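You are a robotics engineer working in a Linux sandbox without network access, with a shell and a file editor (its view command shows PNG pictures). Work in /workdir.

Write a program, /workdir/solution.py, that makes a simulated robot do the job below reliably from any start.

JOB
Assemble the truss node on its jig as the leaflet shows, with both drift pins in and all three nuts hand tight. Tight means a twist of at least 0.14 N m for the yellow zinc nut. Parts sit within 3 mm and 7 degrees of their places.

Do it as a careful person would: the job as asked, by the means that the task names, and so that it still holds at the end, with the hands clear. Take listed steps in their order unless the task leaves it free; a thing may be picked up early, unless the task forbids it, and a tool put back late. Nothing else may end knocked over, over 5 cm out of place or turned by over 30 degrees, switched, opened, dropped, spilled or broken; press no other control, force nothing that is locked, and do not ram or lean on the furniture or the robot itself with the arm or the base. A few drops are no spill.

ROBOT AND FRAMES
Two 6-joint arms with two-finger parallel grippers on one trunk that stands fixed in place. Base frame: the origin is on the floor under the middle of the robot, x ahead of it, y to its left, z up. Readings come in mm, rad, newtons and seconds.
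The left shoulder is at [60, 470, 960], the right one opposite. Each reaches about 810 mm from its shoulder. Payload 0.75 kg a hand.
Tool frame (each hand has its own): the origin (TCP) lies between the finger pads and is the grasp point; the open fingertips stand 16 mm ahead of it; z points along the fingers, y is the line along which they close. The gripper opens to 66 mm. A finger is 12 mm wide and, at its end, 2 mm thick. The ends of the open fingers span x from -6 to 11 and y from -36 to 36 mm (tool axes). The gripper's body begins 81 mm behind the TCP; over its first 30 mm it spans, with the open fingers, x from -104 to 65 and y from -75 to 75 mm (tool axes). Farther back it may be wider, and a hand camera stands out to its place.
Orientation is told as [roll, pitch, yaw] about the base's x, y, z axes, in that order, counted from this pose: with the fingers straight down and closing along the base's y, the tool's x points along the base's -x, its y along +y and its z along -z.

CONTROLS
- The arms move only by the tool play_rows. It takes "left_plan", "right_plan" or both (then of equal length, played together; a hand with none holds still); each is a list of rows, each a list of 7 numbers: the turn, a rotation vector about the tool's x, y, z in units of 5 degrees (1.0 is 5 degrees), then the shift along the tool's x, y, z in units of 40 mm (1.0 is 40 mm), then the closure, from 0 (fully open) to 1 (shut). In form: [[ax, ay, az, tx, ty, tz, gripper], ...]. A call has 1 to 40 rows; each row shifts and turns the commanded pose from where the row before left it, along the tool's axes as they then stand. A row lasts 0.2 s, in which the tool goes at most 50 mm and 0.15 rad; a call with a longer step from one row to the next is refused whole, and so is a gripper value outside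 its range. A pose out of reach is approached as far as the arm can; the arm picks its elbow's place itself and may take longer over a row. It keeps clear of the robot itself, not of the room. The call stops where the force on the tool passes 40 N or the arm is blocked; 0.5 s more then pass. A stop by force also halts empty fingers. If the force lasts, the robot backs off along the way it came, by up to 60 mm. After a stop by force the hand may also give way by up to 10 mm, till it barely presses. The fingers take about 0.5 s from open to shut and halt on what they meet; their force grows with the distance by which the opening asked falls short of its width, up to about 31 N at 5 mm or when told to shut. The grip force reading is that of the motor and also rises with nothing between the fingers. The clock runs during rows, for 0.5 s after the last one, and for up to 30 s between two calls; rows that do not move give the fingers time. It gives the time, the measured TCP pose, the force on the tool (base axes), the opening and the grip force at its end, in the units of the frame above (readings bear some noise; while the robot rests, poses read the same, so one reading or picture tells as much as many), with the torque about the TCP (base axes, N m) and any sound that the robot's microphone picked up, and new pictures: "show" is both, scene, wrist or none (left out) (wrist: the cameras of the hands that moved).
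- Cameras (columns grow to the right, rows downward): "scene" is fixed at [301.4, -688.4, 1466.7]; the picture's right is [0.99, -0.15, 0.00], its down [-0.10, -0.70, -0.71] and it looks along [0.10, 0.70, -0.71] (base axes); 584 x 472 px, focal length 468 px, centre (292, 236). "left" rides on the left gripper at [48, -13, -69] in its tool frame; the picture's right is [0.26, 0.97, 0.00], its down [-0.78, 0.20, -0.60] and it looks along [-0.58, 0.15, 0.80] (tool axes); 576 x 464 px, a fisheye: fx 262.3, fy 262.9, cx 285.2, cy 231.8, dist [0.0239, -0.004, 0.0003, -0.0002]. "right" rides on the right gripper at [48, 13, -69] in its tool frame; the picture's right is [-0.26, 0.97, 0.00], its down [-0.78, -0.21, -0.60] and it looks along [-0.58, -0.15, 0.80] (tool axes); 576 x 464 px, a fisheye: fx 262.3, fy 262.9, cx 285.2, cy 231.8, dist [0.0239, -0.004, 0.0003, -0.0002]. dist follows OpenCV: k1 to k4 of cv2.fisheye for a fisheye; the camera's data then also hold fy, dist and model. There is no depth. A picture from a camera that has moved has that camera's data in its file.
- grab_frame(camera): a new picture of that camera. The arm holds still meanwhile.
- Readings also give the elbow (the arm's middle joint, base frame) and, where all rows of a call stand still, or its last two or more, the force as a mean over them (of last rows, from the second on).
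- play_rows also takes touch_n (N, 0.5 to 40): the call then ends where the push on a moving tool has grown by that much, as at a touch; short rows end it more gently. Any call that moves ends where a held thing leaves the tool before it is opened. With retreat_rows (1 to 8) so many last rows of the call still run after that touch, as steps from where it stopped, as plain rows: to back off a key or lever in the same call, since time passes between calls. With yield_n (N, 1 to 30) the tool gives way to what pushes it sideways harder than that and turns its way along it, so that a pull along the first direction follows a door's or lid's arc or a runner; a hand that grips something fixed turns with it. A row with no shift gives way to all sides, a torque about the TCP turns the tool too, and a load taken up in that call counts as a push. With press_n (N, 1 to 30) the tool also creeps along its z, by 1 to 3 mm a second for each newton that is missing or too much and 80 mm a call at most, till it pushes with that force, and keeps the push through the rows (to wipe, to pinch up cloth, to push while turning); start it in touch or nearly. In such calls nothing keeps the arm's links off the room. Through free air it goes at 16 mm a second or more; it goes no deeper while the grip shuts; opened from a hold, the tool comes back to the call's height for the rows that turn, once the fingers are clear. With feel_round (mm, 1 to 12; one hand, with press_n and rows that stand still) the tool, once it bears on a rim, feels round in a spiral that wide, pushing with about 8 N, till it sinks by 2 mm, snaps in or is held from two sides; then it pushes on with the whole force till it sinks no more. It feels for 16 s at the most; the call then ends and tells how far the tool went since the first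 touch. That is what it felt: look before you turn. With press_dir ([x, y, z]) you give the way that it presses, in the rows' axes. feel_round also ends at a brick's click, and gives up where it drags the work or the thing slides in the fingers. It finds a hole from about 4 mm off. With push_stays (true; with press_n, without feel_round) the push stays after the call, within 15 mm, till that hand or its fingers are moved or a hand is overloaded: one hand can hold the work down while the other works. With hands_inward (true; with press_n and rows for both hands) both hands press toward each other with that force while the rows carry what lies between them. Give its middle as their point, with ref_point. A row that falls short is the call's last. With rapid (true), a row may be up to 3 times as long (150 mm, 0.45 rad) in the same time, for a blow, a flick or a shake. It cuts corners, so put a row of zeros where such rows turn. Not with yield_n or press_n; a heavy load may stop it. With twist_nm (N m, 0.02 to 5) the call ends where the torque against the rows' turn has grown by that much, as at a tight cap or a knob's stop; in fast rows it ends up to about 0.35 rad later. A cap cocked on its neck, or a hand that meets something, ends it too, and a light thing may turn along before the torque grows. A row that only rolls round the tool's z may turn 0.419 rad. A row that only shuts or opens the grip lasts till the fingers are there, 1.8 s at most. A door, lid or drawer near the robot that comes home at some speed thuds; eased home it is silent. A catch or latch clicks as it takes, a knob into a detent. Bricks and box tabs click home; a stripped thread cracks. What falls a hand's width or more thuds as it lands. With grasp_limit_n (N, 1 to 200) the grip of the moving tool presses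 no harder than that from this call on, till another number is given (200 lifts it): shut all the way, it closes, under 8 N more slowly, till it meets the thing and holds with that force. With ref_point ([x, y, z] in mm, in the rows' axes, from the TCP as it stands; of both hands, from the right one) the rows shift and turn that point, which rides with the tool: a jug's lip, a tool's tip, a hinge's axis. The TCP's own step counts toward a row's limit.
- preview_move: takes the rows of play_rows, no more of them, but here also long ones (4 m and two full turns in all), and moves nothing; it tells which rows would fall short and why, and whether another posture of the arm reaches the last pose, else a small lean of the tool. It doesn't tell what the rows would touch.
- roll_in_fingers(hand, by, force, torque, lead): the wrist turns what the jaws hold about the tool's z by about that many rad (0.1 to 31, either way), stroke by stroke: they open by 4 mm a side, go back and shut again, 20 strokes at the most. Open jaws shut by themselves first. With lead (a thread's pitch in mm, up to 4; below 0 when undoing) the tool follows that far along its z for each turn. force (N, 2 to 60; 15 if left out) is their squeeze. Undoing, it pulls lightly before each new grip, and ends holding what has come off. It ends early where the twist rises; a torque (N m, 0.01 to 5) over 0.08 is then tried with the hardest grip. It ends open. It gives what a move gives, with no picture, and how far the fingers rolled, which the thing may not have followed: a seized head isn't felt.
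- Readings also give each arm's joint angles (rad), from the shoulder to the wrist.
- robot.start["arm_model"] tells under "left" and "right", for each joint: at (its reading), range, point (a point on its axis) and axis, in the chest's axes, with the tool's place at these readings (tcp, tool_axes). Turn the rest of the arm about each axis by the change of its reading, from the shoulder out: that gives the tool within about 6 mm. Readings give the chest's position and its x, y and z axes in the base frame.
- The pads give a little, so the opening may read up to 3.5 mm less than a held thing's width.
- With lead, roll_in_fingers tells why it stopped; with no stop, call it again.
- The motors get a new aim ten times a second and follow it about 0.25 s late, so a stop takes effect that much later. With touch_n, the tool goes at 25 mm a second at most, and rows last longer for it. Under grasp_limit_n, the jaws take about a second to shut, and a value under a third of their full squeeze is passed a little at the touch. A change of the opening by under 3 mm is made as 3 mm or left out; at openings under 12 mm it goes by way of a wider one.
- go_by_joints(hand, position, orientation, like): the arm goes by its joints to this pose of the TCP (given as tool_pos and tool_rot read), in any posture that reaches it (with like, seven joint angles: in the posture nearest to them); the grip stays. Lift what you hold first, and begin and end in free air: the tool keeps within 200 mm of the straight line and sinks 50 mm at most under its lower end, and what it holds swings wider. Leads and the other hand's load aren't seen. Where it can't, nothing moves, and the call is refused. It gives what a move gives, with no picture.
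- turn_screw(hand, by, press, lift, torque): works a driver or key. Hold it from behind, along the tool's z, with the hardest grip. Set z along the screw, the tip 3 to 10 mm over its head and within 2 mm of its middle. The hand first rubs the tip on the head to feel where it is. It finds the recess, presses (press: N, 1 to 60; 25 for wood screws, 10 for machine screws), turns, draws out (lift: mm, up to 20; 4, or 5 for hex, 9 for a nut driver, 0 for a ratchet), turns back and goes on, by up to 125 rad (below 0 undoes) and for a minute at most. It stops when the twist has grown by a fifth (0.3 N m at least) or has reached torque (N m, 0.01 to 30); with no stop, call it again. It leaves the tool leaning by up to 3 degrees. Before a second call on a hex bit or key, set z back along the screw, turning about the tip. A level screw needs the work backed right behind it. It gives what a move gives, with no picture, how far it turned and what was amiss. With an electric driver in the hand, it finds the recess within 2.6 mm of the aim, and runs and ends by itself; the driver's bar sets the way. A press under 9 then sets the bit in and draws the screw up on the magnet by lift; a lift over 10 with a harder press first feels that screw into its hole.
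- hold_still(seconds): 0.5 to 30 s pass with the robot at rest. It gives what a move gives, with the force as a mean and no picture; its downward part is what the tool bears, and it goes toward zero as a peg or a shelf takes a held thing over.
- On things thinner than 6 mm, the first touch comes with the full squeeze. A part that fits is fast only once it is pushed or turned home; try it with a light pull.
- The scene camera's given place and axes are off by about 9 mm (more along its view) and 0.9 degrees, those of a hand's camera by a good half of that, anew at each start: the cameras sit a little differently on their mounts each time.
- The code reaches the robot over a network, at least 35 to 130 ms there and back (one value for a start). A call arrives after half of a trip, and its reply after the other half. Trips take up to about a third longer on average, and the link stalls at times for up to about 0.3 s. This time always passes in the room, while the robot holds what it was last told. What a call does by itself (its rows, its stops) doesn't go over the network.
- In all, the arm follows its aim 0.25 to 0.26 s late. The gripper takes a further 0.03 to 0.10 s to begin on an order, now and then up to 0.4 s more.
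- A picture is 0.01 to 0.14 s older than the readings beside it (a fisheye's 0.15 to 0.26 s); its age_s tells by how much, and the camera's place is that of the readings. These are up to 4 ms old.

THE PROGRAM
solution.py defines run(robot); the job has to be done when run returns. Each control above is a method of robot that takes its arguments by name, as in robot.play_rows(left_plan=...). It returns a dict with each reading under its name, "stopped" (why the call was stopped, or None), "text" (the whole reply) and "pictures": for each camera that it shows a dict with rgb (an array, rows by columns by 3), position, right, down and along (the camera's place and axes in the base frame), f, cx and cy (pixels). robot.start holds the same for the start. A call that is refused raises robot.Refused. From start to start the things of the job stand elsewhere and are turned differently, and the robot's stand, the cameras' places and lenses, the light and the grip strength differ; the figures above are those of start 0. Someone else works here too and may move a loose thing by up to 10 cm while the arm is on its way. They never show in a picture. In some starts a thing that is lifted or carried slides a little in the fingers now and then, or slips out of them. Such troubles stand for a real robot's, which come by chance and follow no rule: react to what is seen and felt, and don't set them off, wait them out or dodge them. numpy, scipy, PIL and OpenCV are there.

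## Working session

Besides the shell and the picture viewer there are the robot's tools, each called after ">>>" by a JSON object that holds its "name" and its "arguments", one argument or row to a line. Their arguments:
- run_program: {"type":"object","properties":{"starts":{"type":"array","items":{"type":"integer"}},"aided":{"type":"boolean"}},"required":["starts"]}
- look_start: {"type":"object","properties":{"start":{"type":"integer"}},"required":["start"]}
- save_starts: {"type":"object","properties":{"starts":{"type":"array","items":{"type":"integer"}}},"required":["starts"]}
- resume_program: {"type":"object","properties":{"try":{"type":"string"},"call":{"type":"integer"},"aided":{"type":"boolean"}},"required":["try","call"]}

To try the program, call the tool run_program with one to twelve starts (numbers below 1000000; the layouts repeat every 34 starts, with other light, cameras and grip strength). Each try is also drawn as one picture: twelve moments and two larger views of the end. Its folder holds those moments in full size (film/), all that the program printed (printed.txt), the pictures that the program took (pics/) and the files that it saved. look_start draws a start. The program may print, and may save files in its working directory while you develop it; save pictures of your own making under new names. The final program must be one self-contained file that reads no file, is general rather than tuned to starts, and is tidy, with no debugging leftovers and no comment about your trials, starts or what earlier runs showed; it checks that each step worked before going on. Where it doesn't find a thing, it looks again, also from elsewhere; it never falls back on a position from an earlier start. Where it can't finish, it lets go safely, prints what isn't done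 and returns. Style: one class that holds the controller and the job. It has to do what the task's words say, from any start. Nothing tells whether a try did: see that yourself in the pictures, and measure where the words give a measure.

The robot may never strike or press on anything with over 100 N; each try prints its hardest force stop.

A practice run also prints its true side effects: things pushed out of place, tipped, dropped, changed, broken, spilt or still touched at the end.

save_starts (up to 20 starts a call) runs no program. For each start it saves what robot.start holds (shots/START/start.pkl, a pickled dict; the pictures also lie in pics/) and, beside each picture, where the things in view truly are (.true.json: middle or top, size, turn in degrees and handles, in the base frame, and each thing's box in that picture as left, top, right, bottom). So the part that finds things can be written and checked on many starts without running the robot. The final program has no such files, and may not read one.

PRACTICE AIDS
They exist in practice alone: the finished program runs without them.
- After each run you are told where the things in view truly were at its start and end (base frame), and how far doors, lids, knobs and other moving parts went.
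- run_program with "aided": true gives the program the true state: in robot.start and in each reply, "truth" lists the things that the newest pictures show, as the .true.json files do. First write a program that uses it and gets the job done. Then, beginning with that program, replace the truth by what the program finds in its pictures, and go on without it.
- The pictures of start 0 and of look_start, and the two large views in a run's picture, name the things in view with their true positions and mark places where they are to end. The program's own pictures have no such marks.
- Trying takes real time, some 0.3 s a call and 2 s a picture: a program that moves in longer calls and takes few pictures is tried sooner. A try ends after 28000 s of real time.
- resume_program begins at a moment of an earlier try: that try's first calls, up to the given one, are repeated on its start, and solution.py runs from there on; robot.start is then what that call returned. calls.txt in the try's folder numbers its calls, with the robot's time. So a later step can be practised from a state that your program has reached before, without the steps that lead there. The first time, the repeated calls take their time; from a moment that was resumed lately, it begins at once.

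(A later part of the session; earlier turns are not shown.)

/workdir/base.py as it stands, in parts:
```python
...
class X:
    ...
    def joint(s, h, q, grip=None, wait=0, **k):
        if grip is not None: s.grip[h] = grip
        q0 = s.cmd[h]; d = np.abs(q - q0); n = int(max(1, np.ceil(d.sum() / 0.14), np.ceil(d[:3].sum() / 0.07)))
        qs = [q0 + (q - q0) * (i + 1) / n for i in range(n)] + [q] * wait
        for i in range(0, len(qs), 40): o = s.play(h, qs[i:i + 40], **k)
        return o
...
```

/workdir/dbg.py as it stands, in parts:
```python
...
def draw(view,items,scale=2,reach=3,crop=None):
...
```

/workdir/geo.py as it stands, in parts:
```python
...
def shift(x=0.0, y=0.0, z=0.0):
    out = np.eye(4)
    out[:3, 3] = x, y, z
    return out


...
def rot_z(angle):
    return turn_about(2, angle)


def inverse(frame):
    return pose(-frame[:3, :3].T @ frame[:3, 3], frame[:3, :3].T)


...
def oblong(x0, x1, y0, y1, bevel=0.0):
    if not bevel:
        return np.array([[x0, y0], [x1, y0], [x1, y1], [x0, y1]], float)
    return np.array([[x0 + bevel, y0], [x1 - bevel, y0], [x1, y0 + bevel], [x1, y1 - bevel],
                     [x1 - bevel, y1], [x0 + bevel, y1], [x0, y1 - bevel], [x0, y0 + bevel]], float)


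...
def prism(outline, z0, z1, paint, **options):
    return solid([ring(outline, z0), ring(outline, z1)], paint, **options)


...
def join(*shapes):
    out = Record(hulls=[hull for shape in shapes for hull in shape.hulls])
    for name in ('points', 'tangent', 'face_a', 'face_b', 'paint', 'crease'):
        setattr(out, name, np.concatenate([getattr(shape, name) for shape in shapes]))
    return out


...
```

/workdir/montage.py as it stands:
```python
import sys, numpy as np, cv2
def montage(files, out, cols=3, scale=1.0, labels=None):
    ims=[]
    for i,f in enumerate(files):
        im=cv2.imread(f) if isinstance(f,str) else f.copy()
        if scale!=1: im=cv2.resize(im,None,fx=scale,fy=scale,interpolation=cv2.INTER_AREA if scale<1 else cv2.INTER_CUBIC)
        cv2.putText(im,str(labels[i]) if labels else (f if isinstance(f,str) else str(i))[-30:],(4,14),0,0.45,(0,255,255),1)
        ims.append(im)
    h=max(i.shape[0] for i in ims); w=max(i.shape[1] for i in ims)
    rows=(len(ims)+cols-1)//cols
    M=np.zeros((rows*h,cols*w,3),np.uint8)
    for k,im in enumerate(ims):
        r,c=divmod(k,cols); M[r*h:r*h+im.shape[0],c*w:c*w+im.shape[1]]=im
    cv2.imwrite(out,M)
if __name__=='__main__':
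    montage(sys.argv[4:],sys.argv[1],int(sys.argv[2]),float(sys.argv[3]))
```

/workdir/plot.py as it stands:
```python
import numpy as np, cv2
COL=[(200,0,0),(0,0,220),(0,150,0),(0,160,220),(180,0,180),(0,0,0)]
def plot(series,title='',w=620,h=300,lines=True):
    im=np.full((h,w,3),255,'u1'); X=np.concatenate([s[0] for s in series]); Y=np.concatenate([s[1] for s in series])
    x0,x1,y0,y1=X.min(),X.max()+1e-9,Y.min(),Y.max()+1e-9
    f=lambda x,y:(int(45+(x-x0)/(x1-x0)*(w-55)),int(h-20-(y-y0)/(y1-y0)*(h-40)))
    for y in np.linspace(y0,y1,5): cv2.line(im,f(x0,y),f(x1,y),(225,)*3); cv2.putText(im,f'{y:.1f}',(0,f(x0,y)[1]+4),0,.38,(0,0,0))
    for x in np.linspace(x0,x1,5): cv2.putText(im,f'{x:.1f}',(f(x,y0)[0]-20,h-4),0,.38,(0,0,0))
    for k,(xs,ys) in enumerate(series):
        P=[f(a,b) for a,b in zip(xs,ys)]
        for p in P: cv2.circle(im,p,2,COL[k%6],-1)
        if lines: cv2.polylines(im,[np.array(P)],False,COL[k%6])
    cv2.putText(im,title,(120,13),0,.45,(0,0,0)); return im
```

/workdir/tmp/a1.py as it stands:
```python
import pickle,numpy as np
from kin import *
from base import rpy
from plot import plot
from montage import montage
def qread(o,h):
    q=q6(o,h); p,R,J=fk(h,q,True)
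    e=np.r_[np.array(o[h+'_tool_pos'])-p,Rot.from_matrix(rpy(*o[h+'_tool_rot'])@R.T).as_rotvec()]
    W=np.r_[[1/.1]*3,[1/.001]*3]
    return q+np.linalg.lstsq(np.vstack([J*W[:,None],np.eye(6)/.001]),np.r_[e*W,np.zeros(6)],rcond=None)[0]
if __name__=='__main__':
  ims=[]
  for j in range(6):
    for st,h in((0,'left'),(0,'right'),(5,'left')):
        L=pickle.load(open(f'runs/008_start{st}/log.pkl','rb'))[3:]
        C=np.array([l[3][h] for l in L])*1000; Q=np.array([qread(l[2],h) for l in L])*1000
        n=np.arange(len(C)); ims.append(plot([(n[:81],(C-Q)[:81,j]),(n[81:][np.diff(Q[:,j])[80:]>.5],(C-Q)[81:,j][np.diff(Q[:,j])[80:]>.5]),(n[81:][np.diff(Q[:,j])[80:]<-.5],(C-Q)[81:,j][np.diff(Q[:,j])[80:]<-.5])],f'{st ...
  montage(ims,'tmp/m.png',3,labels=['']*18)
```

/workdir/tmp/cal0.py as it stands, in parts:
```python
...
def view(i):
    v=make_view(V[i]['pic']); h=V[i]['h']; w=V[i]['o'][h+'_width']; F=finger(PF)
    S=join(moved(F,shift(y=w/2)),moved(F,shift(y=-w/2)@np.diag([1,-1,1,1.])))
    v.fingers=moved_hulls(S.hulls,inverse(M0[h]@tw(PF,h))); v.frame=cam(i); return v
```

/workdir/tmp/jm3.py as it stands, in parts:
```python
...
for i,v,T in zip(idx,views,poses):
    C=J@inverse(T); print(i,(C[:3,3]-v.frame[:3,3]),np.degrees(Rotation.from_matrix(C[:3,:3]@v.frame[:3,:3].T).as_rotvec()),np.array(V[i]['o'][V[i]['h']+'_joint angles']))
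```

```bash
cd /workdir
python3 - <<'EOF'
import pickle,json,glob,numpy as np
for s in range(34):
    st=pickle.load(open(f'shots/{s}/start.pkl','rb'))
    T={}
    for c in('scene','left','right'):
        for t in json.load(open(f'shots/{s}/pics/000_{c}.true.json'))['things']: T[(t['name'],tuple(t['centre']))]=t
    lf=[t for t in T.values() if 'leaflet' in t['name']]
    print(s,st['chest position'],np.abs(np.array(st['chest axes'])-np.eye(3)).max(),st['left_tool_pos'],st['right_tool_pos'],[(t['centre'],t['size'],t['yaw'],t['foot_top_z']) for t in lf],len(T))
print(st['arm_model']['left'] if s==33 else '')
EOF
```

```text
0 [0.0, 0.0, 960.0] 0.0 [277.5, 78.4, 1053.3] [261.3, -123.5, 1088.3] [] 13
1 [-0.0, -0.0, 960.1] 0.0 [341.4, 88.4, 1039.5] [346.4, -233.0, 1062.7] [] 13
2 [0.0, -0.1, 960.0] 0.0 [340.0, 92.3, 972.4] [264.6, -115.3, 1084.5] [] 12
3 [0.1, -0.1, 959.9] 0.0 [325.0, 139.3, 1053.9] [312.3, -165.2, 1058.7] [] 12
4 [-0.1, 0.1, 959.9] 0.0 [318.3, 152.1, 1044.7] [332.5, -707.9, 993.0] [] 12
5 [0.2, 0.0, 959.8] 0.0 [348.4, 51.5, 1025.2] [313.0, -277.3, 1098.8] [] 13
6 [0.2, -0.1, 960.0] 0.0 [339.8, 94.2, 1005.5] [306.2, -175.4, 1081.0] [] 13
7 [0.0, -0.2, 960.0] 0.0 [334.2, 111.3, 994.1] [342.5, -238.9, 1071.9] [] 13
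8 [-0.1, 0.0, 960.1] 0.0 [320.3, 149.5, 1044.4] [330.6, -121.5, 1013.1] [] 13
9 [0.0, 0.3, 960.0] 0.0 [329.0, 127.9, 1012.3] [302.9, -181.8, 1093.5] [] 13
10 [-0.1, -0.2, 960.0] 0.0 [347.5, 56.8, 1019.8] [367.6, -265.4, 1000.7] [] 13
11 [-0.0, 0.0, 959.9] 0.0 [474.7, 334.6, 999.2] [360.6, -671.4, 1009.1] [([839.0, 137.0, 873.0], [420.0, 193.0, 265.0], -92.0, [740.0, 1005.0])] 13
12 [0.1, -0.1, 960.0] 0.0 [347.6, 55.7, 1002.1] [362.0, -207.8, 1036.1] [] 13
13 [0.0, 0.0, 960.0] 0.0 [377.3, 177.9, 995.8] [325.8, -134.9, 1005.0] [([767.0, 91.0, 873.0], [420.0, 193.0, 265.0], -91.0, [740.0, 1005.0])] 14
14 [0.1, -0.0, 960.0] 0.0 [434.5, 261.8, 1013.1] [345.8, -690.3, 970.3] [] 12
15 [-0.1, -0.1, 959.9] 0.0 [347.9, 52.2, 972.0] [343.4, -237.9, 1058.2] [] 13
16 [-0.1, 0.1, 960.0] 0.0 [376.2, 180.3, 994.7] [331.0, -121.8, 1047.9] [] 13
17 [0.1, 0.2, 960.3] 0.0 [337.2, 103.0, 973.0] [365.1, -201.9, 1046.5] [([752.0, 83.0, 873.0], [420.0, 193.0, 265.0], -85.0, [740.0, 1005.0])] 14
18 [-0.1, 0.1, 960.0] 0.0 [392.6, 210.9, 1022.1] [342.5, -80.2, 1005.6] [] 13
19 [-0.0, 0.1, 959.8] 0.0 [266.0, 113.7, 1072.2] [328.8, -126.8, 1007.3] [] 12
20 [-0.0, 0.0, 960.1] 0.0 [346.0, 67.1, 1032.9] [385.8, -242.4, 1039.3] [] 13
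21 [-0.1, 0.1, 960.0] 0.0 [339.6, 95.3, 995.5] [357.4, -214.7, 1001.7] [] 13
22 [-0.1, 0.0, 960.0] 0.0 [273.7, 92.8, 1088.5] [368.5, -195.6, 998.8] [] 12
23 [0.1, 0.2, 960.1] 0.0 [332.1, 120.4, 1046.9] [315.5, -158.9, 1067.8] [] 13
24 [0.1, 0.0, 960.1] 0.0 [333.9, 114.7, 1002.5] [310.4, -168.2, 1096.9] [] 12
25 [-0.1, 0.1, 960.0] 0.0 [328.4, 130.0, 1052.0] [318.8, -152.2, 1057.3] [] 11
26 [-0.0, 0.0, 959.9] 0.0 [336.7, 102.1, 972.1] [370.0, -298.2, 1062.3] [([749.0, 89.0, 873.0], [420.0, 193.0, 265.0], -77.0, [740.0, 1005.0])] 13
27 [-0.1, 0.0, 960.0] 0.0 [331.0, 123.8, 1031.7] [387.6, -150.9, 972.6] [([732.0, 18.0, 873.0], [420.0, 193.0, 265.0], -82.0, [740.0, 1005.0])] 13
28 [-0.2, -0.1, 960.0] 0.0 [351.4, -1.3, 970.8] [400.4, -309.4, 1060.3] [] 13
29 [-0.0, 0.1, 959.9] 0.0 [373.8, 185.5, 1019.3] [322.5, -719.2, 1014.6] [] 12
30 [0.1, 0.2, 959.8] 0.0 [344.4, 73.7, 996.6] [343.3, -237.4, 1064.3] [([751.0, 78.0, 873.0], [420.0, 193.0, 265.0], -107.0, [740.0, 1005.0])] 14
31 [-0.0, 0.2, 960.1] 0.0 [345.8, 69.4, 1010.9] [296.7, -744.9, 1043.6] [] 12
32 [0.1, -0.0, 960.0] 0.0 [351.3, 8.8, 970.7] [414.5, -410.0, 994.0] [] 13
33 [-0.0, -0.1, 959.8] 0.0 [335.7, 108.7, 1016.8] [338.3, -245.1, 1018.3] [] 13
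{'at': [0.91909, 0.34627, 0.0, 1.24267, -0.00017, 1.56905, 0.91403], 'range': [[-3.05433, 3.05433], [-1.81514, 1.22173], [0.0, 0.0], [0.03491, 3.10669], [-3.05433, 3.05433], [-1.8326, 2.19911], [-3.05433, 3.05433]], 'point': [[60.0, 470.0, -48.0], [60.0, 470.0, 0.0], [60.0, 470.0, 0.0], [155.7, 344.5, 262.0], [277.0, 185.5, 258.3], [337.7, 106.0, 256.5], [336.6, 107.4, 151.8]], 'axis': [[0.0, 0.0, -1.0], [0.795, 0.6066, 0.0], [0.0, 0.0, 0.0], [0.795, 0.6066, 0.0], [-0.6065, 0.7949, 0.0183], [0.795, 0.6066, 0.0001], [0.0099, -0.0132, 0.9999]], 'slides': [False, False, False, False, False, False, False], 'tcp': [335.8, 108.7, 56.8], 'tool_axes': [[-0.9999, 0.0043, 0.0092], [0.0044, 0.9999, 0.0132], [-0.0092, 0.0132, -0.9999]]}
```

View /workdir/runs/008_start5/film.png

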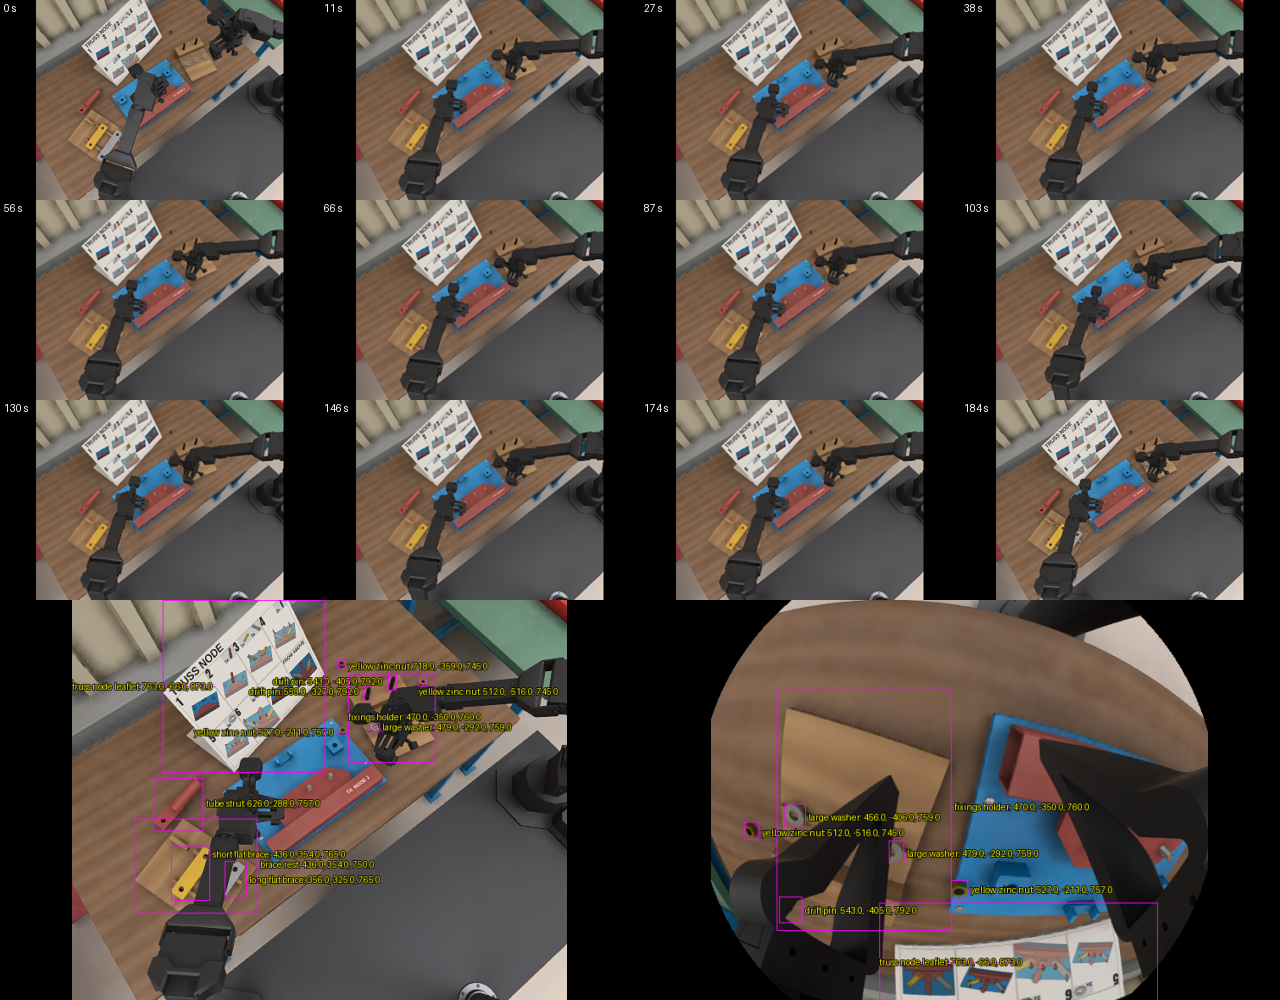

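```bash
cd /workdir && df -h . | tail -1; ls runs/007_start0/pics | head -8; cat runs/007_start0/pics/$(ls runs/007_start0/pics | grep json | sed -n 5p); head -8 runs/007_start0/calls.txt; python3 - <<'EOF'
import pickle
L=pickle.load(open('/workdir/runs/007_start0/log.pkl','rb'))
for l in L:
    if l[0]=='grab_frame': print({k:v for k,v in l[2].items() if k!='pictures'},{k:v for k,v in l[2]['pictures']['left'].items() if k!='rgb'}); break
EOF
cat > tmp/hm.py <<'EOF'
from tmp.cal0 import *
H=shift(390+1,-327+.5,740)@rot_z(np.radians(-5.1)); Rr=shift(402+1.4,341+.5,740)@rot_z(np.radians(-8.3))
P=dict(bx0=58,bx1=108,by=85,rw=3,rx=-2,ry=80,ra=5,r1=45,r2=34,x0=-115,xm=-42,x1=30,t0=45,t1=115,ty=-30,tz=16); sig={k:8 for k in P}
def hold(p): return join(prism(oblong(-112.5,112.5,-85,85),0,10,WOOD,creases=True),prism(oblong(p.bx0,p.bx1,-p.by,p.by),10,40,WOOD,creases=True,step=3.07),prism(oblong(p.rx-p.rw,p.rx+p.rw,-p.ry,p.ry),10,18,WOOD,creases=True,step=3.07))
def rest(p): return join(prism(oblong(-125,125,-100,100),0,8,WOOD,creases=True),*[prism(oblong(p.x0,p.x1,s*p.r1-p.ra,s*p.r1+p.ra),8,21,WOOD,creases=True,step=3.07) for s in(-1,1)],prism(oblong(p.t0,p.t1,p.ty-p.ra,p.ty+p.ra),8,p.tz,WOOD,creases=True,step=3.07))
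p=Record(**P)
montage([draw(view(i),[(hold(p),inverse(cam(i))@H)],1.6) for i in(35,39)]+[draw(view(i),[(rest(p),inverse(cam(i))@Rr)],1.6) for i in(20,23)],'tmp/m.png',2)
EOF
python3 tmp/hm.py
```

```text
/dev/vda        252G  1.8G   80G   3% /
000_left.json
000_left.png
000_right.json
000_right.png
000_scene.json
000_scene.png
005_left.json
005_left.png
{"position": [379.2, 2.9, 972.6], "right": [-0.2198, 0.9529, -0.2089], "down": [0.6889, 0.3033, 0.6583], "along": [0.6907, 0.0008, -0.7231], "f": 262.3, "cx": 285.2, "cy": 231.8, "fy": 262.9, "dist": [0.0239, -0.004, 0.0003, -0.0002], "model": "fisheye", "age_s": 0.197}1 1.8 s go_by_joints
2 3.0 s go_by_joints
3 7.2 s play_rows
4 7.3 s grab_frame
5 9.3 s play_rows
6 9.4 s grab_frame
7 12.8 s play_rows
8 12.9 s grab_frame
{'stopped': None, 'text': 'taken', 'taken': ''} {'position': array([403.8,  84.5, 992.5]), 'right': array([-0.3642,  0.9313,  0.0128]), 'down': array([0.7541, 0.2868, 0.5909]), 'along': array([ 0.5466,  0.2248, -0.8067]), 'f': 262.3, 'cx': 285.2, 'cy': 231.8, 'fy': 262.9, 'dist': array([ 0.0239, -0.004 ,  0.0003, -0.0002]), 'model': 'fisheye', 'age_s': 0.182}
```

View /workdir/tmp/m.png

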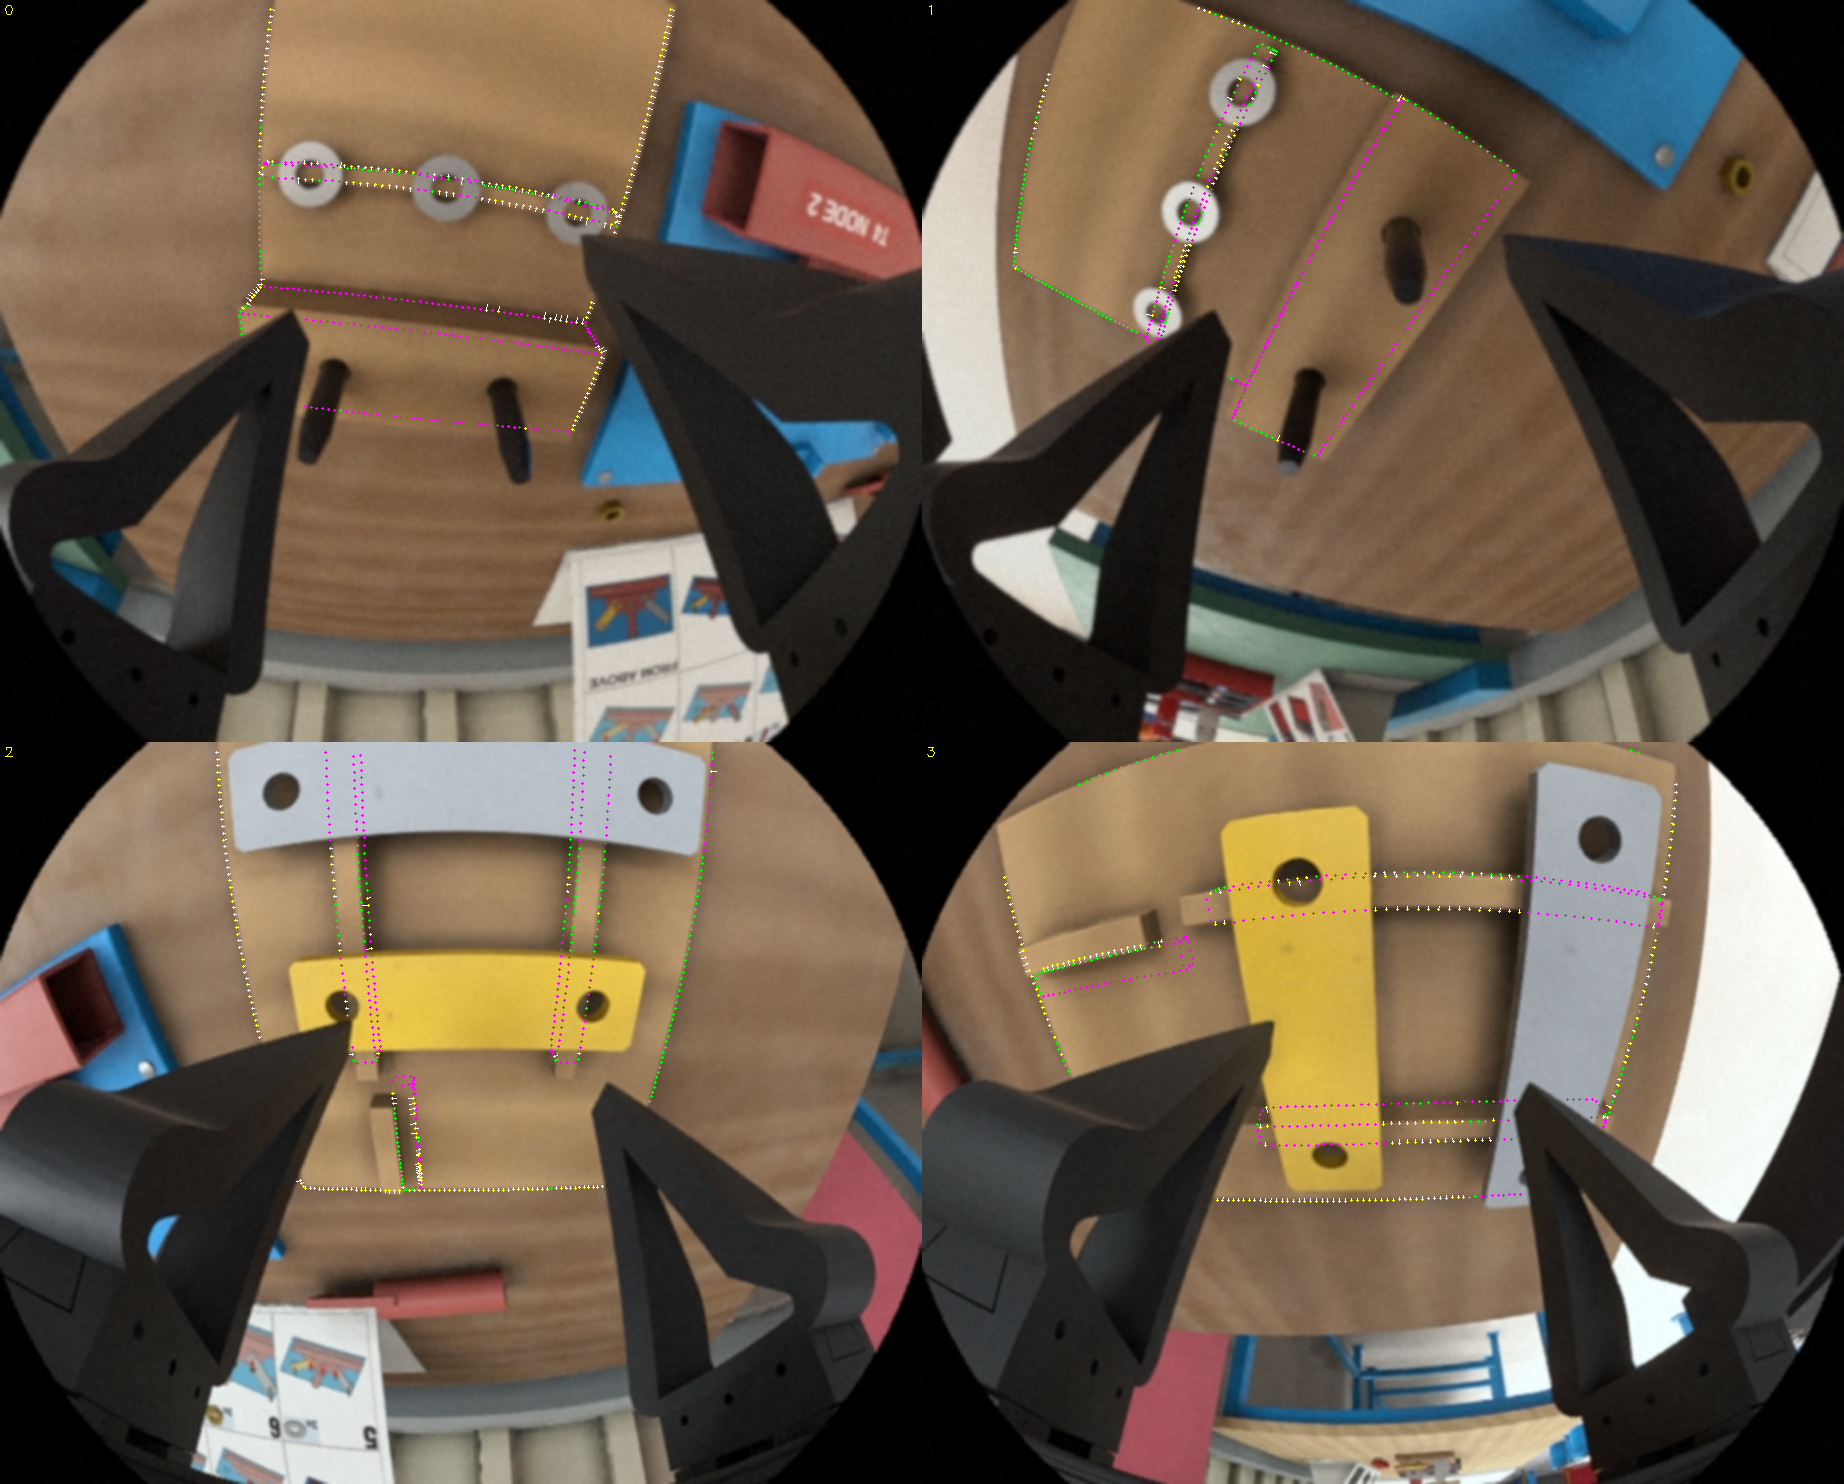

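```bash
cd /workdir && mkdir -p old src && mv geo.py vis.py dbg.py ba.py gba.py old/ && cat > geo.py <<'EOF'
"""Assembles the truss node on its jig: tube strut, braces, drift pins, washers and nuts, in that order.

The jig, the parts and the fingers are fitted to the edges in the cameras' pictures. The fits of the jig and the
fingers calibrate the arms as the work goes on. Lengths are in mm, angles in rad; a pose is a 4 x 4 matrix.
"""
from types import SimpleNamespace as Record

import cv2
import numpy as np
from scipy.spatial.transform import Rotation

DEGREE = np.pi / 180


# ---------------------------------------------------------------- poses

def shift(x=0.0, y=0.0, z=0.0):
    at = np.stack(np.broadcast_arrays(x, y, z), -1)
    out = np.tile(np.eye(4), at.shape[:-1] + (1, 1))
    out[..., :3, 3] = at
    return out


def pose(at, axes):
    out = shift(*np.moveaxis(np.asarray(at, float), -1, 0))
    out[..., :3, :3] = axes
    return out


def turn_about(axis, angle):
    out, (i, j) = np.tile(np.eye(4), np.shape(angle) + (1, 1)), ((1, 2), (2, 0), (0, 1))[axis]
    out[..., i, i] = out[..., j, j] = np.cos(angle)
    out[..., j, i], out[..., i, j] = np.sin(angle), -np.sin(angle)
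    return out


def rot_x(angle):
    return turn_about(0, angle)


def rot_y(angle):
    return turn_about(1, angle)


def rot_z(angle):
    return turn_about(2, angle)


def turns(count):
    """Equal steps round a full turn."""
    return np.arange(count) * 2 * np.pi / count


def inverse(frame):
    back = np.swapaxes(frame[..., :3, :3], -1, -2)
    return pose(-(back @ frame[..., :3, 3:])[..., 0], back)


def carry(frame, points):
    """Rows of points, taken from the frame (or from each of a stack of frames) to its parent."""
    return np.asarray(points, float) @ np.swapaxes(frame[..., :3, :3], -1, -2) + frame[..., None, :3, 3]


def place_of(frame):
    return frame[..., :3, 3]


def from_twist(twist):
    """Pose from six numbers: a shift, then a rotation vector."""
    twist = np.array(twist, float)
    return pose(twist[..., :3], Rotation.from_rotvec(twist[..., 3:]).as_matrix())


def to_twist(frame):
    return np.concatenate([place_of(frame), Rotation.from_matrix(frame[..., :3, :3]).as_rotvec()], -1)


def adjoint(frame):
    """Takes a small twist from the frame's own axes to its parent's."""
    out = np.zeros((6, 6))
    out[:3, :3] = out[3:, 3:] = frame[:3, :3]
    out[:3, 3:] = np.cross(frame[:3, 3], frame[:3, :3].T).T
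    return out


def spread(mm, degrees):
    """Covariance of a twist from standard deviations along and about the axes."""
    return np.diag(np.r_[np.ones(3) * mm, np.ones(3) * degrees * DEGREE] ** 2)


def length(vectors):
    return np.linalg.norm(vectors, axis=-1)


def unit(vectors):
    return vectors / np.maximum(length(vectors), 1e-12)[..., None]


def wrap(angle, period=2 * np.pi):
    return (angle + period / 2) % period - period / 2


def ramp(value, low, high):
    """0 at low, 1 at high, straight in between."""
    return np.clip((value - low) / (high - low), 0, 1)


def heading(frame):
    return np.arctan2(frame[..., 1, 0], frame[..., 0, 0])


def lean(frame):
    """Angle between the frame's z and the vertical, whichever way up."""
    return np.arccos(np.minimum(np.abs(frame[..., 2, 2]), 1))


def levelled(frame):
    return shift(*place_of(frame)) @ rot_z(heading(frame))


# ---------------------------------------------------------------- shapes

BLUE, RED, YELLOW, ZINC, GREY, DARK, WOOD = range(7)


def ring(outline, z):
    return np.c_[np.asarray(outline, float), np.full(len(outline), float(z))]


def circle(radius, corners=32, centre=(0, 0)):
    return np.c_[np.cos(turns(corners)), np.sin(turns(corners))] * radius + centre


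def oblong(x0, x1, y0, y1, bevel=0.0):
    if not bevel:
        return np.array([[x0, y0], [x1, y0], [x1, y1], [x0, y1]], float)
    return np.array([[x0 + bevel, y0], [x1 - bevel, y0], [x1, y0 + bevel], [x1, y1 - bevel],
                     [x1 - bevel, y1], [x0 + bevel, y1], [x0, y1 - bevel], [x0, y0 + bevel]], float)


def solid(rings, paint, step=3.0, creases=False):
    """Convex solid through stacked rings of corners, with points along its edges to look for."""
    corners = np.array(rings, float)
    ahead = np.roll(corners, -1, axis=1)
    middle = corners.mean((0, 1))
    sides = np.cross(ahead[1:] - corners[:-1], corners[1:] - ahead[:-1])
    caps = np.cross(corners[[0, -1]] - middle, ahead[[0, -1]] - middle).sum(1)[:, None] + 0 * sides[:1]
    normals = unit(np.concatenate([caps[:1], sides, caps[1:]]))
    anchors = np.concatenate([corners[:1], corners[:-1], corners[-1:]])
    normals *= np.sign(((anchors - middle) * normals).sum(-1, keepdims=True))
    planes = np.concatenate([normals, -(normals * anchors).sum(-1, keepdims=True)], -1)
    start, end, face_a, face_b = (np.concatenate([a.reshape(-1, 3), b.reshape(-1, 3)]) for a, b in (
        (corners, corners[:-1]), (ahead, corners[1:]),
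        (normals[:-1], normals[1:-1]), (normals[1:], np.roll(normals[1:-1], 1, axis=1))))
    counts = np.maximum(1, np.round(length(end - start) / step)).astype(int)
    edge = np.repeat(np.arange(len(counts)), counts)
    along = np.concatenate([(np.arange(n) + 0.5) / n for n in counts])[:, None]
    hull = Record(planes=np.vstack([planes[0, :1], planes[1:-1].reshape(-1, 4), planes[-1, :1]]),
                  corners=corners.reshape(-1, 3))
    return Record(points=start[edge] + (end - start)[edge] * along, tangent=unit(end - start)[edge],
                  face_a=face_a[edge], face_b=face_b[edge], paint=np.full(len(edge), paint),
                  crease=((face_a * face_b).sum(1) < 0.8)[edge] & creases, hulls=[hull])


def prism(outline, z0, z1, paint, **options):
    return solid([ring(outline, z0), ring(outline, z1)], paint, **options)


def block(x0, x1, y0, y1, z0, z1, paint=WOOD, **options):
    return prism(oblong(x0, x1, y0, y1), z0, z1, paint, **options)


def bore(radius, z0, z1, paint, centre=(0, 0), corners=24):
    """The two rims of a hole along z."""
    rim = circle(1.0, corners)
    inward = np.tile(ring(-rim, 0), (2, 1))
    face = np.repeat([[0, 0, -1.0], [0, 0, 1.0]], corners, axis=0)
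    return Record(points=np.vstack([ring(rim * radius + centre, z0), ring(rim * radius + centre, z1)]),
                  tangent=np.cross(face, inward), face_a=face, face_b=inward,
                  paint=np.full(2 * corners, paint), crease=np.ones(2 * corners, bool), hulls=[])


def join(*shapes):
    out = Record(hulls=[hull for shape in shapes for hull in shape.hulls])
    for name in ('points', 'tangent', 'face_a', 'face_b', 'paint', 'crease'):
        setattr(out, name, np.concatenate([getattr(shape, name) for shape in shapes]))
    return out


def moved_hulls(hulls, frame):
    back = inverse(frame)
    return [Record(planes=hull.planes @ back, corners=carry(frame, hull.corners)) for hull in hulls]


def moved(shape, frame):
    turn = frame[:3, :3].T
    return Record(points=carry(frame, shape.points), tangent=shape.tangent @ turn, face_a=shape.face_a @ turn,
                  face_b=shape.face_b @ turn, paint=shape.paint, crease=shape.crease,
                  hulls=moved_hulls(shape.hulls, frame))


def distance(points, hulls):
    """About how far each point lies outside the hulls; below zero inside."""
    return np.min([(points @ hull.planes[:, :3].T + hull.planes[:, 3]).max(-1) for hull in hulls], 0)


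def hidden(eye, points, hulls, margin=0.0):
    """Which points lie behind one of the hulls, grown by the margin, as seen from the eye."""
    out = np.zeros(len(points), bool)
    for hull in hulls:
        height = hull.planes[:, :3] @ eye + hull.planes[:, 3] - margin
        slope = (points - eye) @ hull.planes[:, :3].T
        cut = -height / np.where(np.abs(slope) < 1e-9, 1e-9, slope)
        enter = np.maximum(np.where(slope < 0, cut, 0).max(1), 0)
        out |= enter < np.minimum(np.where(slope < 0, np.inf, cut).min(1), 1)
    return out


def thinned(points, gap):
    """One of the points from each cell of a grid."""
    return points[np.unique(np.floor(points / gap), axis=0, return_index=True)[1]]
EOF
cat > vis.py <<'EOF'
from geo import *


# ---------------------------------------------------------------- pictures

def make_view(picture):
    """A picture with its lens and the camera's pose as the robot gives it."""
    axes = Rotation.from_matrix(np.array([picture['right'], picture['down'], picture['along']]).T).as_matrix()
    given = pose(picture['position'], axes)
    return Record(rgb=cv2.GaussianBlur(picture['rgb'].astype(np.float32), (0, 0), 0.7),
                  centre=np.array([picture['cx'], picture['cy']]),
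                  focal=np.array([picture['f'], picture.get('fy', picture['f'])]),
                  dist=np.array(picture['dist']) if picture.get('model') == 'fisheye' else None,
                  given=given, frame=given, fingers=[], paints=None, open=None)


def project(view, points):
    """Pixels of points given in the camera's frame."""
    if view.dist is None:
        return points[..., :2] / np.maximum(points[..., 2:], 1e-3) * view.focal + view.centre
    radius = np.maximum(np.hypot(points[..., 0], points[..., 1]), 1e-9)
    angle = np.arctan2(radius, points[..., 2])
    bent = angle * np.polyval(np.r_[view.dist[::-1], 1], np.minimum(angle, 1.6) ** 2)
    return points[..., :2] * (bent / radius)[..., None] * view.focal + view.centre


def rays(view, pixels):
    """Directions of pixels in the camera's frame."""
    flat = (np.asarray(pixels, float) - view.centre) / view.focal
    if view.dist is None:
        return unit(np.concatenate([flat, np.ones(flat.shape[:-1] + (1,))], -1))
    angle = bent = length(flat)[..., None]
    for _ in range(5):
        angle = bent / np.polyval(np.r_[view.dist[::-1], 1], angle ** 2)
    return np.concatenate([unit(flat) * np.sin(angle), np.cos(angle)], -1)


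def sample(image, pixels):
    pixels = np.asarray(pixels, np.float32)
    return cv2.remap(image, pixels[..., 0], pixels[..., 1], cv2.INTER_LINEAR, borderMode=cv2.BORDER_REPLICATE)


def in_picture(view, pixels, border=4):
    height, width = view.rgb.shape[:2]
    inside = ((pixels > border) & (pixels < (width - 1 - border, height - 1 - border))).all(-1)
    if view.dist is not None:
        inside &= length(pixels - view.centre) < 283 - border
    return inside


def paints(rgb):
    """How much each colour looks like each paint, from 0 to 1, along a new last axis."""
    logs, bright = np.log(rgb + 4), rgb.max(-1)
    red, blue = logs[..., 0] - logs[..., 1], logs[..., 2] - logs[..., 1]
    return np.stack([
        ramp(blue - red, 0.3, 0.6) * ramp(blue, 0.0, 0.12) * ramp(bright, 35, 55),
        ramp(red + 0.6 * blue, 0.2, 0.34) * ramp(bright, 40, 60),
        ramp(-blue, 0.55, 0.75) * ramp(bright, 70, 100),
        np.maximum(ramp(-blue - 0.8 * red, 0.22, 0.42), ramp(-blue, 0.55, 0.7)) * ramp(bright, 25, 40),
        ramp(np.hypot(red - 0.03, blue + 0.03), 0.27, 0.15) * ramp(bright, 45, 70),
        1 - ramp(bright, 50, 85),
        ramp(np.hypot(red - 0.26, 0.7 * (blue + 0.35)), 0.22, 0.14) * ramp(bright, 45, 70)], -1)


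def paint_maps(view):
    """The paints of each pixel, and which pixels show the room, not the fingers or the lens's rim."""
    if view.paints is None:
        view.paints = paints(view.rgb)
    if view.open is None:
        height, width = view.rgb.shape[:2]
        pixels = np.stack(np.meshgrid(np.arange(1.5, width, 4), np.arange(1.5, height, 4)), -1)
        behind = hidden(np.zeros(3), 500 * rays(view, pixels.reshape(-1, 2)), view.fingers, 1.0)
        free = in_picture(view, pixels, 3) & ~behind.reshape(pixels.shape[:2])
        view.open = cv2.resize(free.astype(np.float32), (width, height)) > 0.9
    return view.paints, view.open


# ---------------------------------------------------------------- finding things by their paint

def make_probe(inside, paint, around, around_paint):
    """Points that should show their paint, and points round them that should not."""
    return Record(points=np.vstack([inside, around]),
                  paint=np.r_[np.broadcast_to(paint, len(inside)), np.broadcast_to(around_paint, len(around))],
                  weight=np.r_[np.full(len(inside), 1 / len(inside)), np.full(len(around), -1 / len(around))])


def evidence(views, probe, poses):
    """How well the probe's paints show at each pose, summed over the views: 1 for each perfect match."""
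    total = np.zeros(len(poses))
    for view in views:
        maps, free = paint_maps(view)
        pixels = project(view, carry(inverse(view.frame) @ poses, probe.points))
        columns, rows = (np.clip(pixels[..., i] + 0.5, 0, free.shape[1 - i] - 1).astype(int) for i in (0, 1))
        value = (maps[rows, columns, probe.paint] - 0.2 * (probe.weight > 0)) * free[rows, columns]
        total += value @ probe.weight / 0.8
    return total


def climb(views, probe, start, doubt, random, rounds=6, count=150):
    """The pose near the start with the most evidence, and that evidence."""
    best, score = start, evidence(views, probe, start[None])[0]
    for _ in range(rounds):
        twists = random.normal(size=(count, 6)) @ np.linalg.cholesky(doubt).T
        scores = evidence(views, probe, start @ from_twist(twists))
        leaders = np.argsort(-scores)[:count // 8]
        if scores[leaders[0]] > score:
            best, score = start @ from_twist(twists[leaders[0]]), scores[leaders[0]]
        start = start @ from_twist(twists[leaders].mean(0))
        doubt = 0.25 * doubt + 0.75 * np.cov(twists[leaders].T)
    return best, score


def painted_spots(view, paint, low, high, random, count):
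    """Points between two heights on the rays of pixels with this paint; small patches get more than their share."""
    maps, free = paint_maps(view)
    _, patches, stats, _ = cv2.connectedComponentsWithStats(((maps[..., paint] > 0.5) & free).astype(np.uint8))
    rows, columns = np.nonzero(patches)
    area = stats[patches[rows, columns], cv2.CC_STAT_AREA]
    directions = rays(view, np.c_[columns, rows]) @ view.frame[:3, :3].T
    weight = (area >= 12) * (directions[:, 2] < -0.25) / np.sqrt(area)
    if not weight.any():
        return np.zeros((0, 3))
    directions = directions[random.choice(len(rows), count, p=weight / weight.sum())]
    eye = place_of(view.frame)
    return eye + directions * ((random.uniform(low, high, count) - eye[2]) / directions[:, 2])[:, None]


# ---------------------------------------------------------------- fitting things to their edges

def outline(view, shape, placed, blockers=()):
    """The shape's edge points that the camera can see, their pixels and the outward normals in the picture."""
    eye = place_of(inverse(placed))
    sight = unit(eye - shape.points)
    front_a, front_b = (sight * shape.face_a).sum(1), (sight * shape.face_b).sum(1)
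    rim = (front_a > 0) != (front_b > 0)
    keep = np.flatnonzero(rim | shape.crease & (front_a > 0))
    points = carry(placed, shape.points[keep])
    pixels = project(view, points)
    seen = in_picture(view, pixels) & (points[:, 2] > 5)
    keep, points, pixels = keep[seen], points[seen], pixels[seen]
    seen = ~hidden(eye, shape.points[keep] + 0.3 * sight[keep], shape.hulls, -0.05)
    seen &= ~hidden(np.zeros(3), points * 0.99, blockers, 0.5)
    keep, points, pixels = keep[seen], points[seen], pixels[seen]
    ahead = project(view, points + 0.1 * shape.tangent[keep] @ placed[:3, :3].T) - pixels
    normals = unit(ahead[:, ::-1] * (1, -1))
    outward = np.where(rim[keep, None] & ~shape.crease[keep, None], shape.face_a[keep] + shape.face_b[keep],
                       np.where(front_a[keep, None] > 0, shape.face_b[keep], shape.face_a[keep]))
    outside = project(view, points + 0.1 * outward @ placed[:3, :3].T) - pixels
    return keep, pixels, normals * np.sign((outside * normals).sum(1))[:, None]


def edge_scores(view, shape, keep, pixels, normals, reach):
    """How well each half-pixel step along each normal looks like that edge."""
    steps = np.arange(-2 * reach - 5, 2 * reach + 6) * 0.5
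    line = pixels[:, None] + normals[:, None] * steps[:, None]
    side = normals[:, None, ::-1] * (1, -1)
    rgb = (sample(view.rgb, line + side) + sample(view.rgb, line) + sample(view.rgb, line - side)) / 3
    kinds = paints(rgb)
    own = np.take_along_axis(kinds, shape.paint[keep, None, None], 2)[..., 0]
    slope = length(rgb[:, 7:-3] - rgb[:, 3:-7])
    strength = slope / (slope + 12 + 0.1 * rgb[:, 5:-5].max(2))
    differs = np.where(shape.crease[keep, None], 1 - 0.4 * own[:, 10:],
                       (1 - own[:, 10:]) * (1 - 0.8 * kinds[:, 10:, DARK]))
    score = strength * own[:, :-10] * differs * in_picture(view, line[:, 5:-5], 2)
    return steps[5:-5], score, slope


def find_edges(view, shape, keep, pixels, normals, reach):
    """Distance along each normal to the best matching edge, and how far to trust it."""
    steps, score, slope = edge_scores(view, shape, keep, pixels, normals, reach + 1)
    peak = (slope[:, 1:-1] >= slope[:, :-2]) & (slope[:, 1:-1] > slope[:, 2:])
    score = score[:, 1:-1] * peak
    best = (score * np.exp(-0.5 * (steps[1:-1] / (0.8 * reach)) ** 2)).argmax(1)
    rows = np.arange(len(best))
    before, at, after = (slope[rows, best + i] for i in range(3))
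    offset = steps[best + 1] + 0.25 * (after - before) / np.maximum(2 * at - before - after, 1e-3)
    return np.clip(offset, -reach - 1, reach + 1), ramp(score[rows, best], 0.08, 0.45)


def edge_jacobian(view, placed, points, normals):
    """Change of each point's distance along its normal with a twist of the shape."""
    inside = carry(placed, points)
    base = project(view, inside)
    slope = np.stack([((project(view, inside + 0.01 * axis) - base) * normals).sum(1) * 100
                      for axis in placed[:3, :3].T], 1)
    return np.c_[slope, np.cross(points, slope)]


def track(view, shape, guess, doubt, blockers=(), reaches=(12, 8, 5, 3, 2), start=None):
    """Fits the shape's pose in the camera's frame to the picture's edges, from a guess with this covariance."""
    placed, prior = guess if start is None else start, np.linalg.inv(doubt)
    fit = Record(placed=guess, doubt=doubt, count=0.0, share=0.0, seen=0)
    for reach in reaches:
        keep, pixels, normals = outline(view, shape, placed, blockers)
        if len(keep) < 6:
            break
        offset, trust = find_edges(view, shape, keep, pixels, normals, reach)
        jacobian = edge_jacobian(view, placed, shape.points[keep], normals)
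        away, step = to_twist(inverse(placed) @ guess), np.zeros(6)
        for width in np.geomspace(reach, max(0.5, reach / 6), 5):
            weight = trust / (1 + ((offset - jacobian @ step) / width) ** 2) ** 2
            weight /= (width + 0.3) ** 2 * max(1, np.sqrt(weight.sum() / 25))
            after = np.linalg.inv((jacobian.T * weight) @ jacobian + prior)
            step = after @ ((jacobian.T * weight) @ offset + prior @ away)
        placed = placed @ from_twist(step)
        count = (trust * (np.abs(offset - jacobian @ step) < 1)).sum()
        fit = Record(placed=placed, doubt=after, count=count, share=count / len(keep), seen=len(keep))
    return fit


def absorb(doubt, slope, expected, guess, fit):
    """Kalman step of a state that moves a shape's pose by this slope: its change and its new covariance."""
    gain = doubt @ slope.T @ np.linalg.inv(expected)
    after = doubt - gain @ (expected - fit.doubt) @ gain.T
    return gain @ to_twist(inverse(guess) @ fit.placed), (after + after.T) / 2
EOF
cat > arm.py <<'EOF'
from vis import *


# ---------------------------------------------------------------- the arms

DOWN = rot_y(np.pi)
UPPER_ARM, ELBOW_OFFSET, FOREARM, HAND = 300.0, 59.5, 300.0, 199.72
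ELBOW_BEND = np.arctan2(ELBOW_OFFSET, UPPER_ARM)
JOINTS_LOW = np.array([-1.2, -0.9, 0.55, -2.4, 0.15, -2.88])
JOINTS_HIGH = np.array([1.6, 1.19, 2.6, 2.4, 2.1, 2.88])
TIP = np.array([3.4, 0, 15.8])
WIDEST = 66.0


def forward(arm, joints):
    """The tool's pose at these joint angles (or at each row of them)."""
    waist, shoulder, elbow, roll, pitch, spin = np.moveaxis(joints, -1, 0)
    return (shift(*arm.shoulder) @ rot_z(-arm.side * waist) @ rot_y(shoulder) @ shift(ELBOW_OFFSET, 0, UPPER_ARM)
            @ rot_y(elbow) @ shift(z=FOREARM) @ rot_z(-arm.side * roll) @ rot_y(pitch) @ rot_z(-arm.side * spin)
            @ shift(z=HAND))


def backward(arm, tool):
    """Joint angles for tool poses, elbow up; a pose out of reach gives a straight elbow."""
    wrist = place_of(tool) - HAND * tool[..., :3, 2] - arm.shoulder
    upper = np.hypot(UPPER_ARM, ELBOW_OFFSET)
    bend = np.arccos(np.clip((length(wrist) ** 2 - upper ** 2 - FOREARM ** 2) / (2 * upper * FOREARM), -1, 1))
    bearing = np.arctan2(wrist[..., 1], wrist[..., 0])
    upper_pitch = (np.arctan2(length(wrist[..., :2]), wrist[..., 2])
                   - np.arctan2(FOREARM * np.sin(bend), upper + FOREARM * np.cos(bend)))
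    rest = rot_y(-upper_pitch - bend) @ rot_z(-bearing) @ tool
    return np.stack([-arm.side * bearing, upper_pitch - ELBOW_BEND, bend + ELBOW_BEND,
                     -arm.side * np.arctan2(rest[..., 1, 2], rest[..., 0, 2]), np.arccos(np.clip(rest[..., 2, 2], -1, 1)),
                     -arm.side * np.arctan2(rest[..., 2, 1], -rest[..., 2, 0])], -1)


def tool_jacobian(arm, joints):
    """The tool's twist, in its own axes, for a change of each joint."""
    tools = forward(arm, joints + np.vstack([np.zeros(6), 1e-5 * np.eye(6)]))
    return to_twist(inverse(tools[0]) @ tools[1:]).T * 1e5


def read_joints(arm, reply):
    """Joint angles from a reply, sharpened by the tool's pose, which is given more finely."""
    joints = np.delete(reply[arm.name + '_joint angles'], 2)
    axes = Rotation.from_euler('xyz', reply[arm.name + '_tool_rot']).as_matrix()
    error = to_twist(inverse(forward(arm, joints)) @ pose(reply[arm.name + '_tool_pos'], axes) @ DOWN)
    weight = np.repeat([0.01, 1], 3)
    rows = np.vstack([tool_jacobian(arm, joints) * weight[:, None], np.eye(6)])
    return joints + np.linalg.lstsq(rows, np.r_[error * weight, np.zeros(6)], rcond=None)[0]


def strain(joints):
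    """Cost of a posture: it rises near the limits and near a straight elbow or wrist, and is endless beyond them."""
    room = np.minimum(joints - JOINTS_LOW, JOINTS_HIGH - joints)
    cost = (ramp(room, np.array([0.2, 0.1, 0.3, 1.2, 0.4, 0.5]), 0) ** 2).sum(-1)
    return np.where((room > 0).all(-1), cost + 0.03 * np.abs(joints[..., 5]), np.inf)


def make_finger():
    """The finger on the tool's +y side, shut: a wedge with a round bulge at its root, and the carriage behind."""
    wedge = solid([ring([(-22.7, 6.0), (19.5, 6.0), (19.7, 27.5), (-22.7, 27.5)], -42),
                   ring([(-1.6, 0.07), (8.45, 0.07), (8.25, 1.9), (-1.6, 1.9)], TIP[2])], DARK, step=2)
    across, along = circle(1.0).T
    bulge = solid([np.c_[16.35 + 9.85 * across, 6.85 - along, -50.15 + 9.85 * along],
                   np.c_[16.35 + 11.05 * across, 25.2 + 1.2 * across - 0.35 * along, -50.15 + 11.05 * along]], DARK)
    bulge.paint = np.where(bulge.points[:, 0] > 17, DARK, BLUE)
    out = join(wedge, bulge)
    out.hulls += solid([ring(oblong(-28, 27, 8, 26), -85), ring(oblong(-23, 20, 6, 26), -42)], DARK).hulls
    return out


FINGER = make_finger()
FINGER_POINTS = np.vstack([FINGER.hulls[0].corners, thinned(FINGER.points[FINGER.points[:, 2] > -15], 4),
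                           thinned(FINGER.points[FINGER.points[:, 2] <= -15], 10)])
BODY = join(block(-30, 35, -75, 75, -115, -78, step=15), block(-106, -30, -42, 42, -135, -81, step=15),
            block(35, 66, -34, 34, -105, -60, step=15), prism(circle(45, 8), -240, -115, DARK, step=30))


def finger_frames(width):
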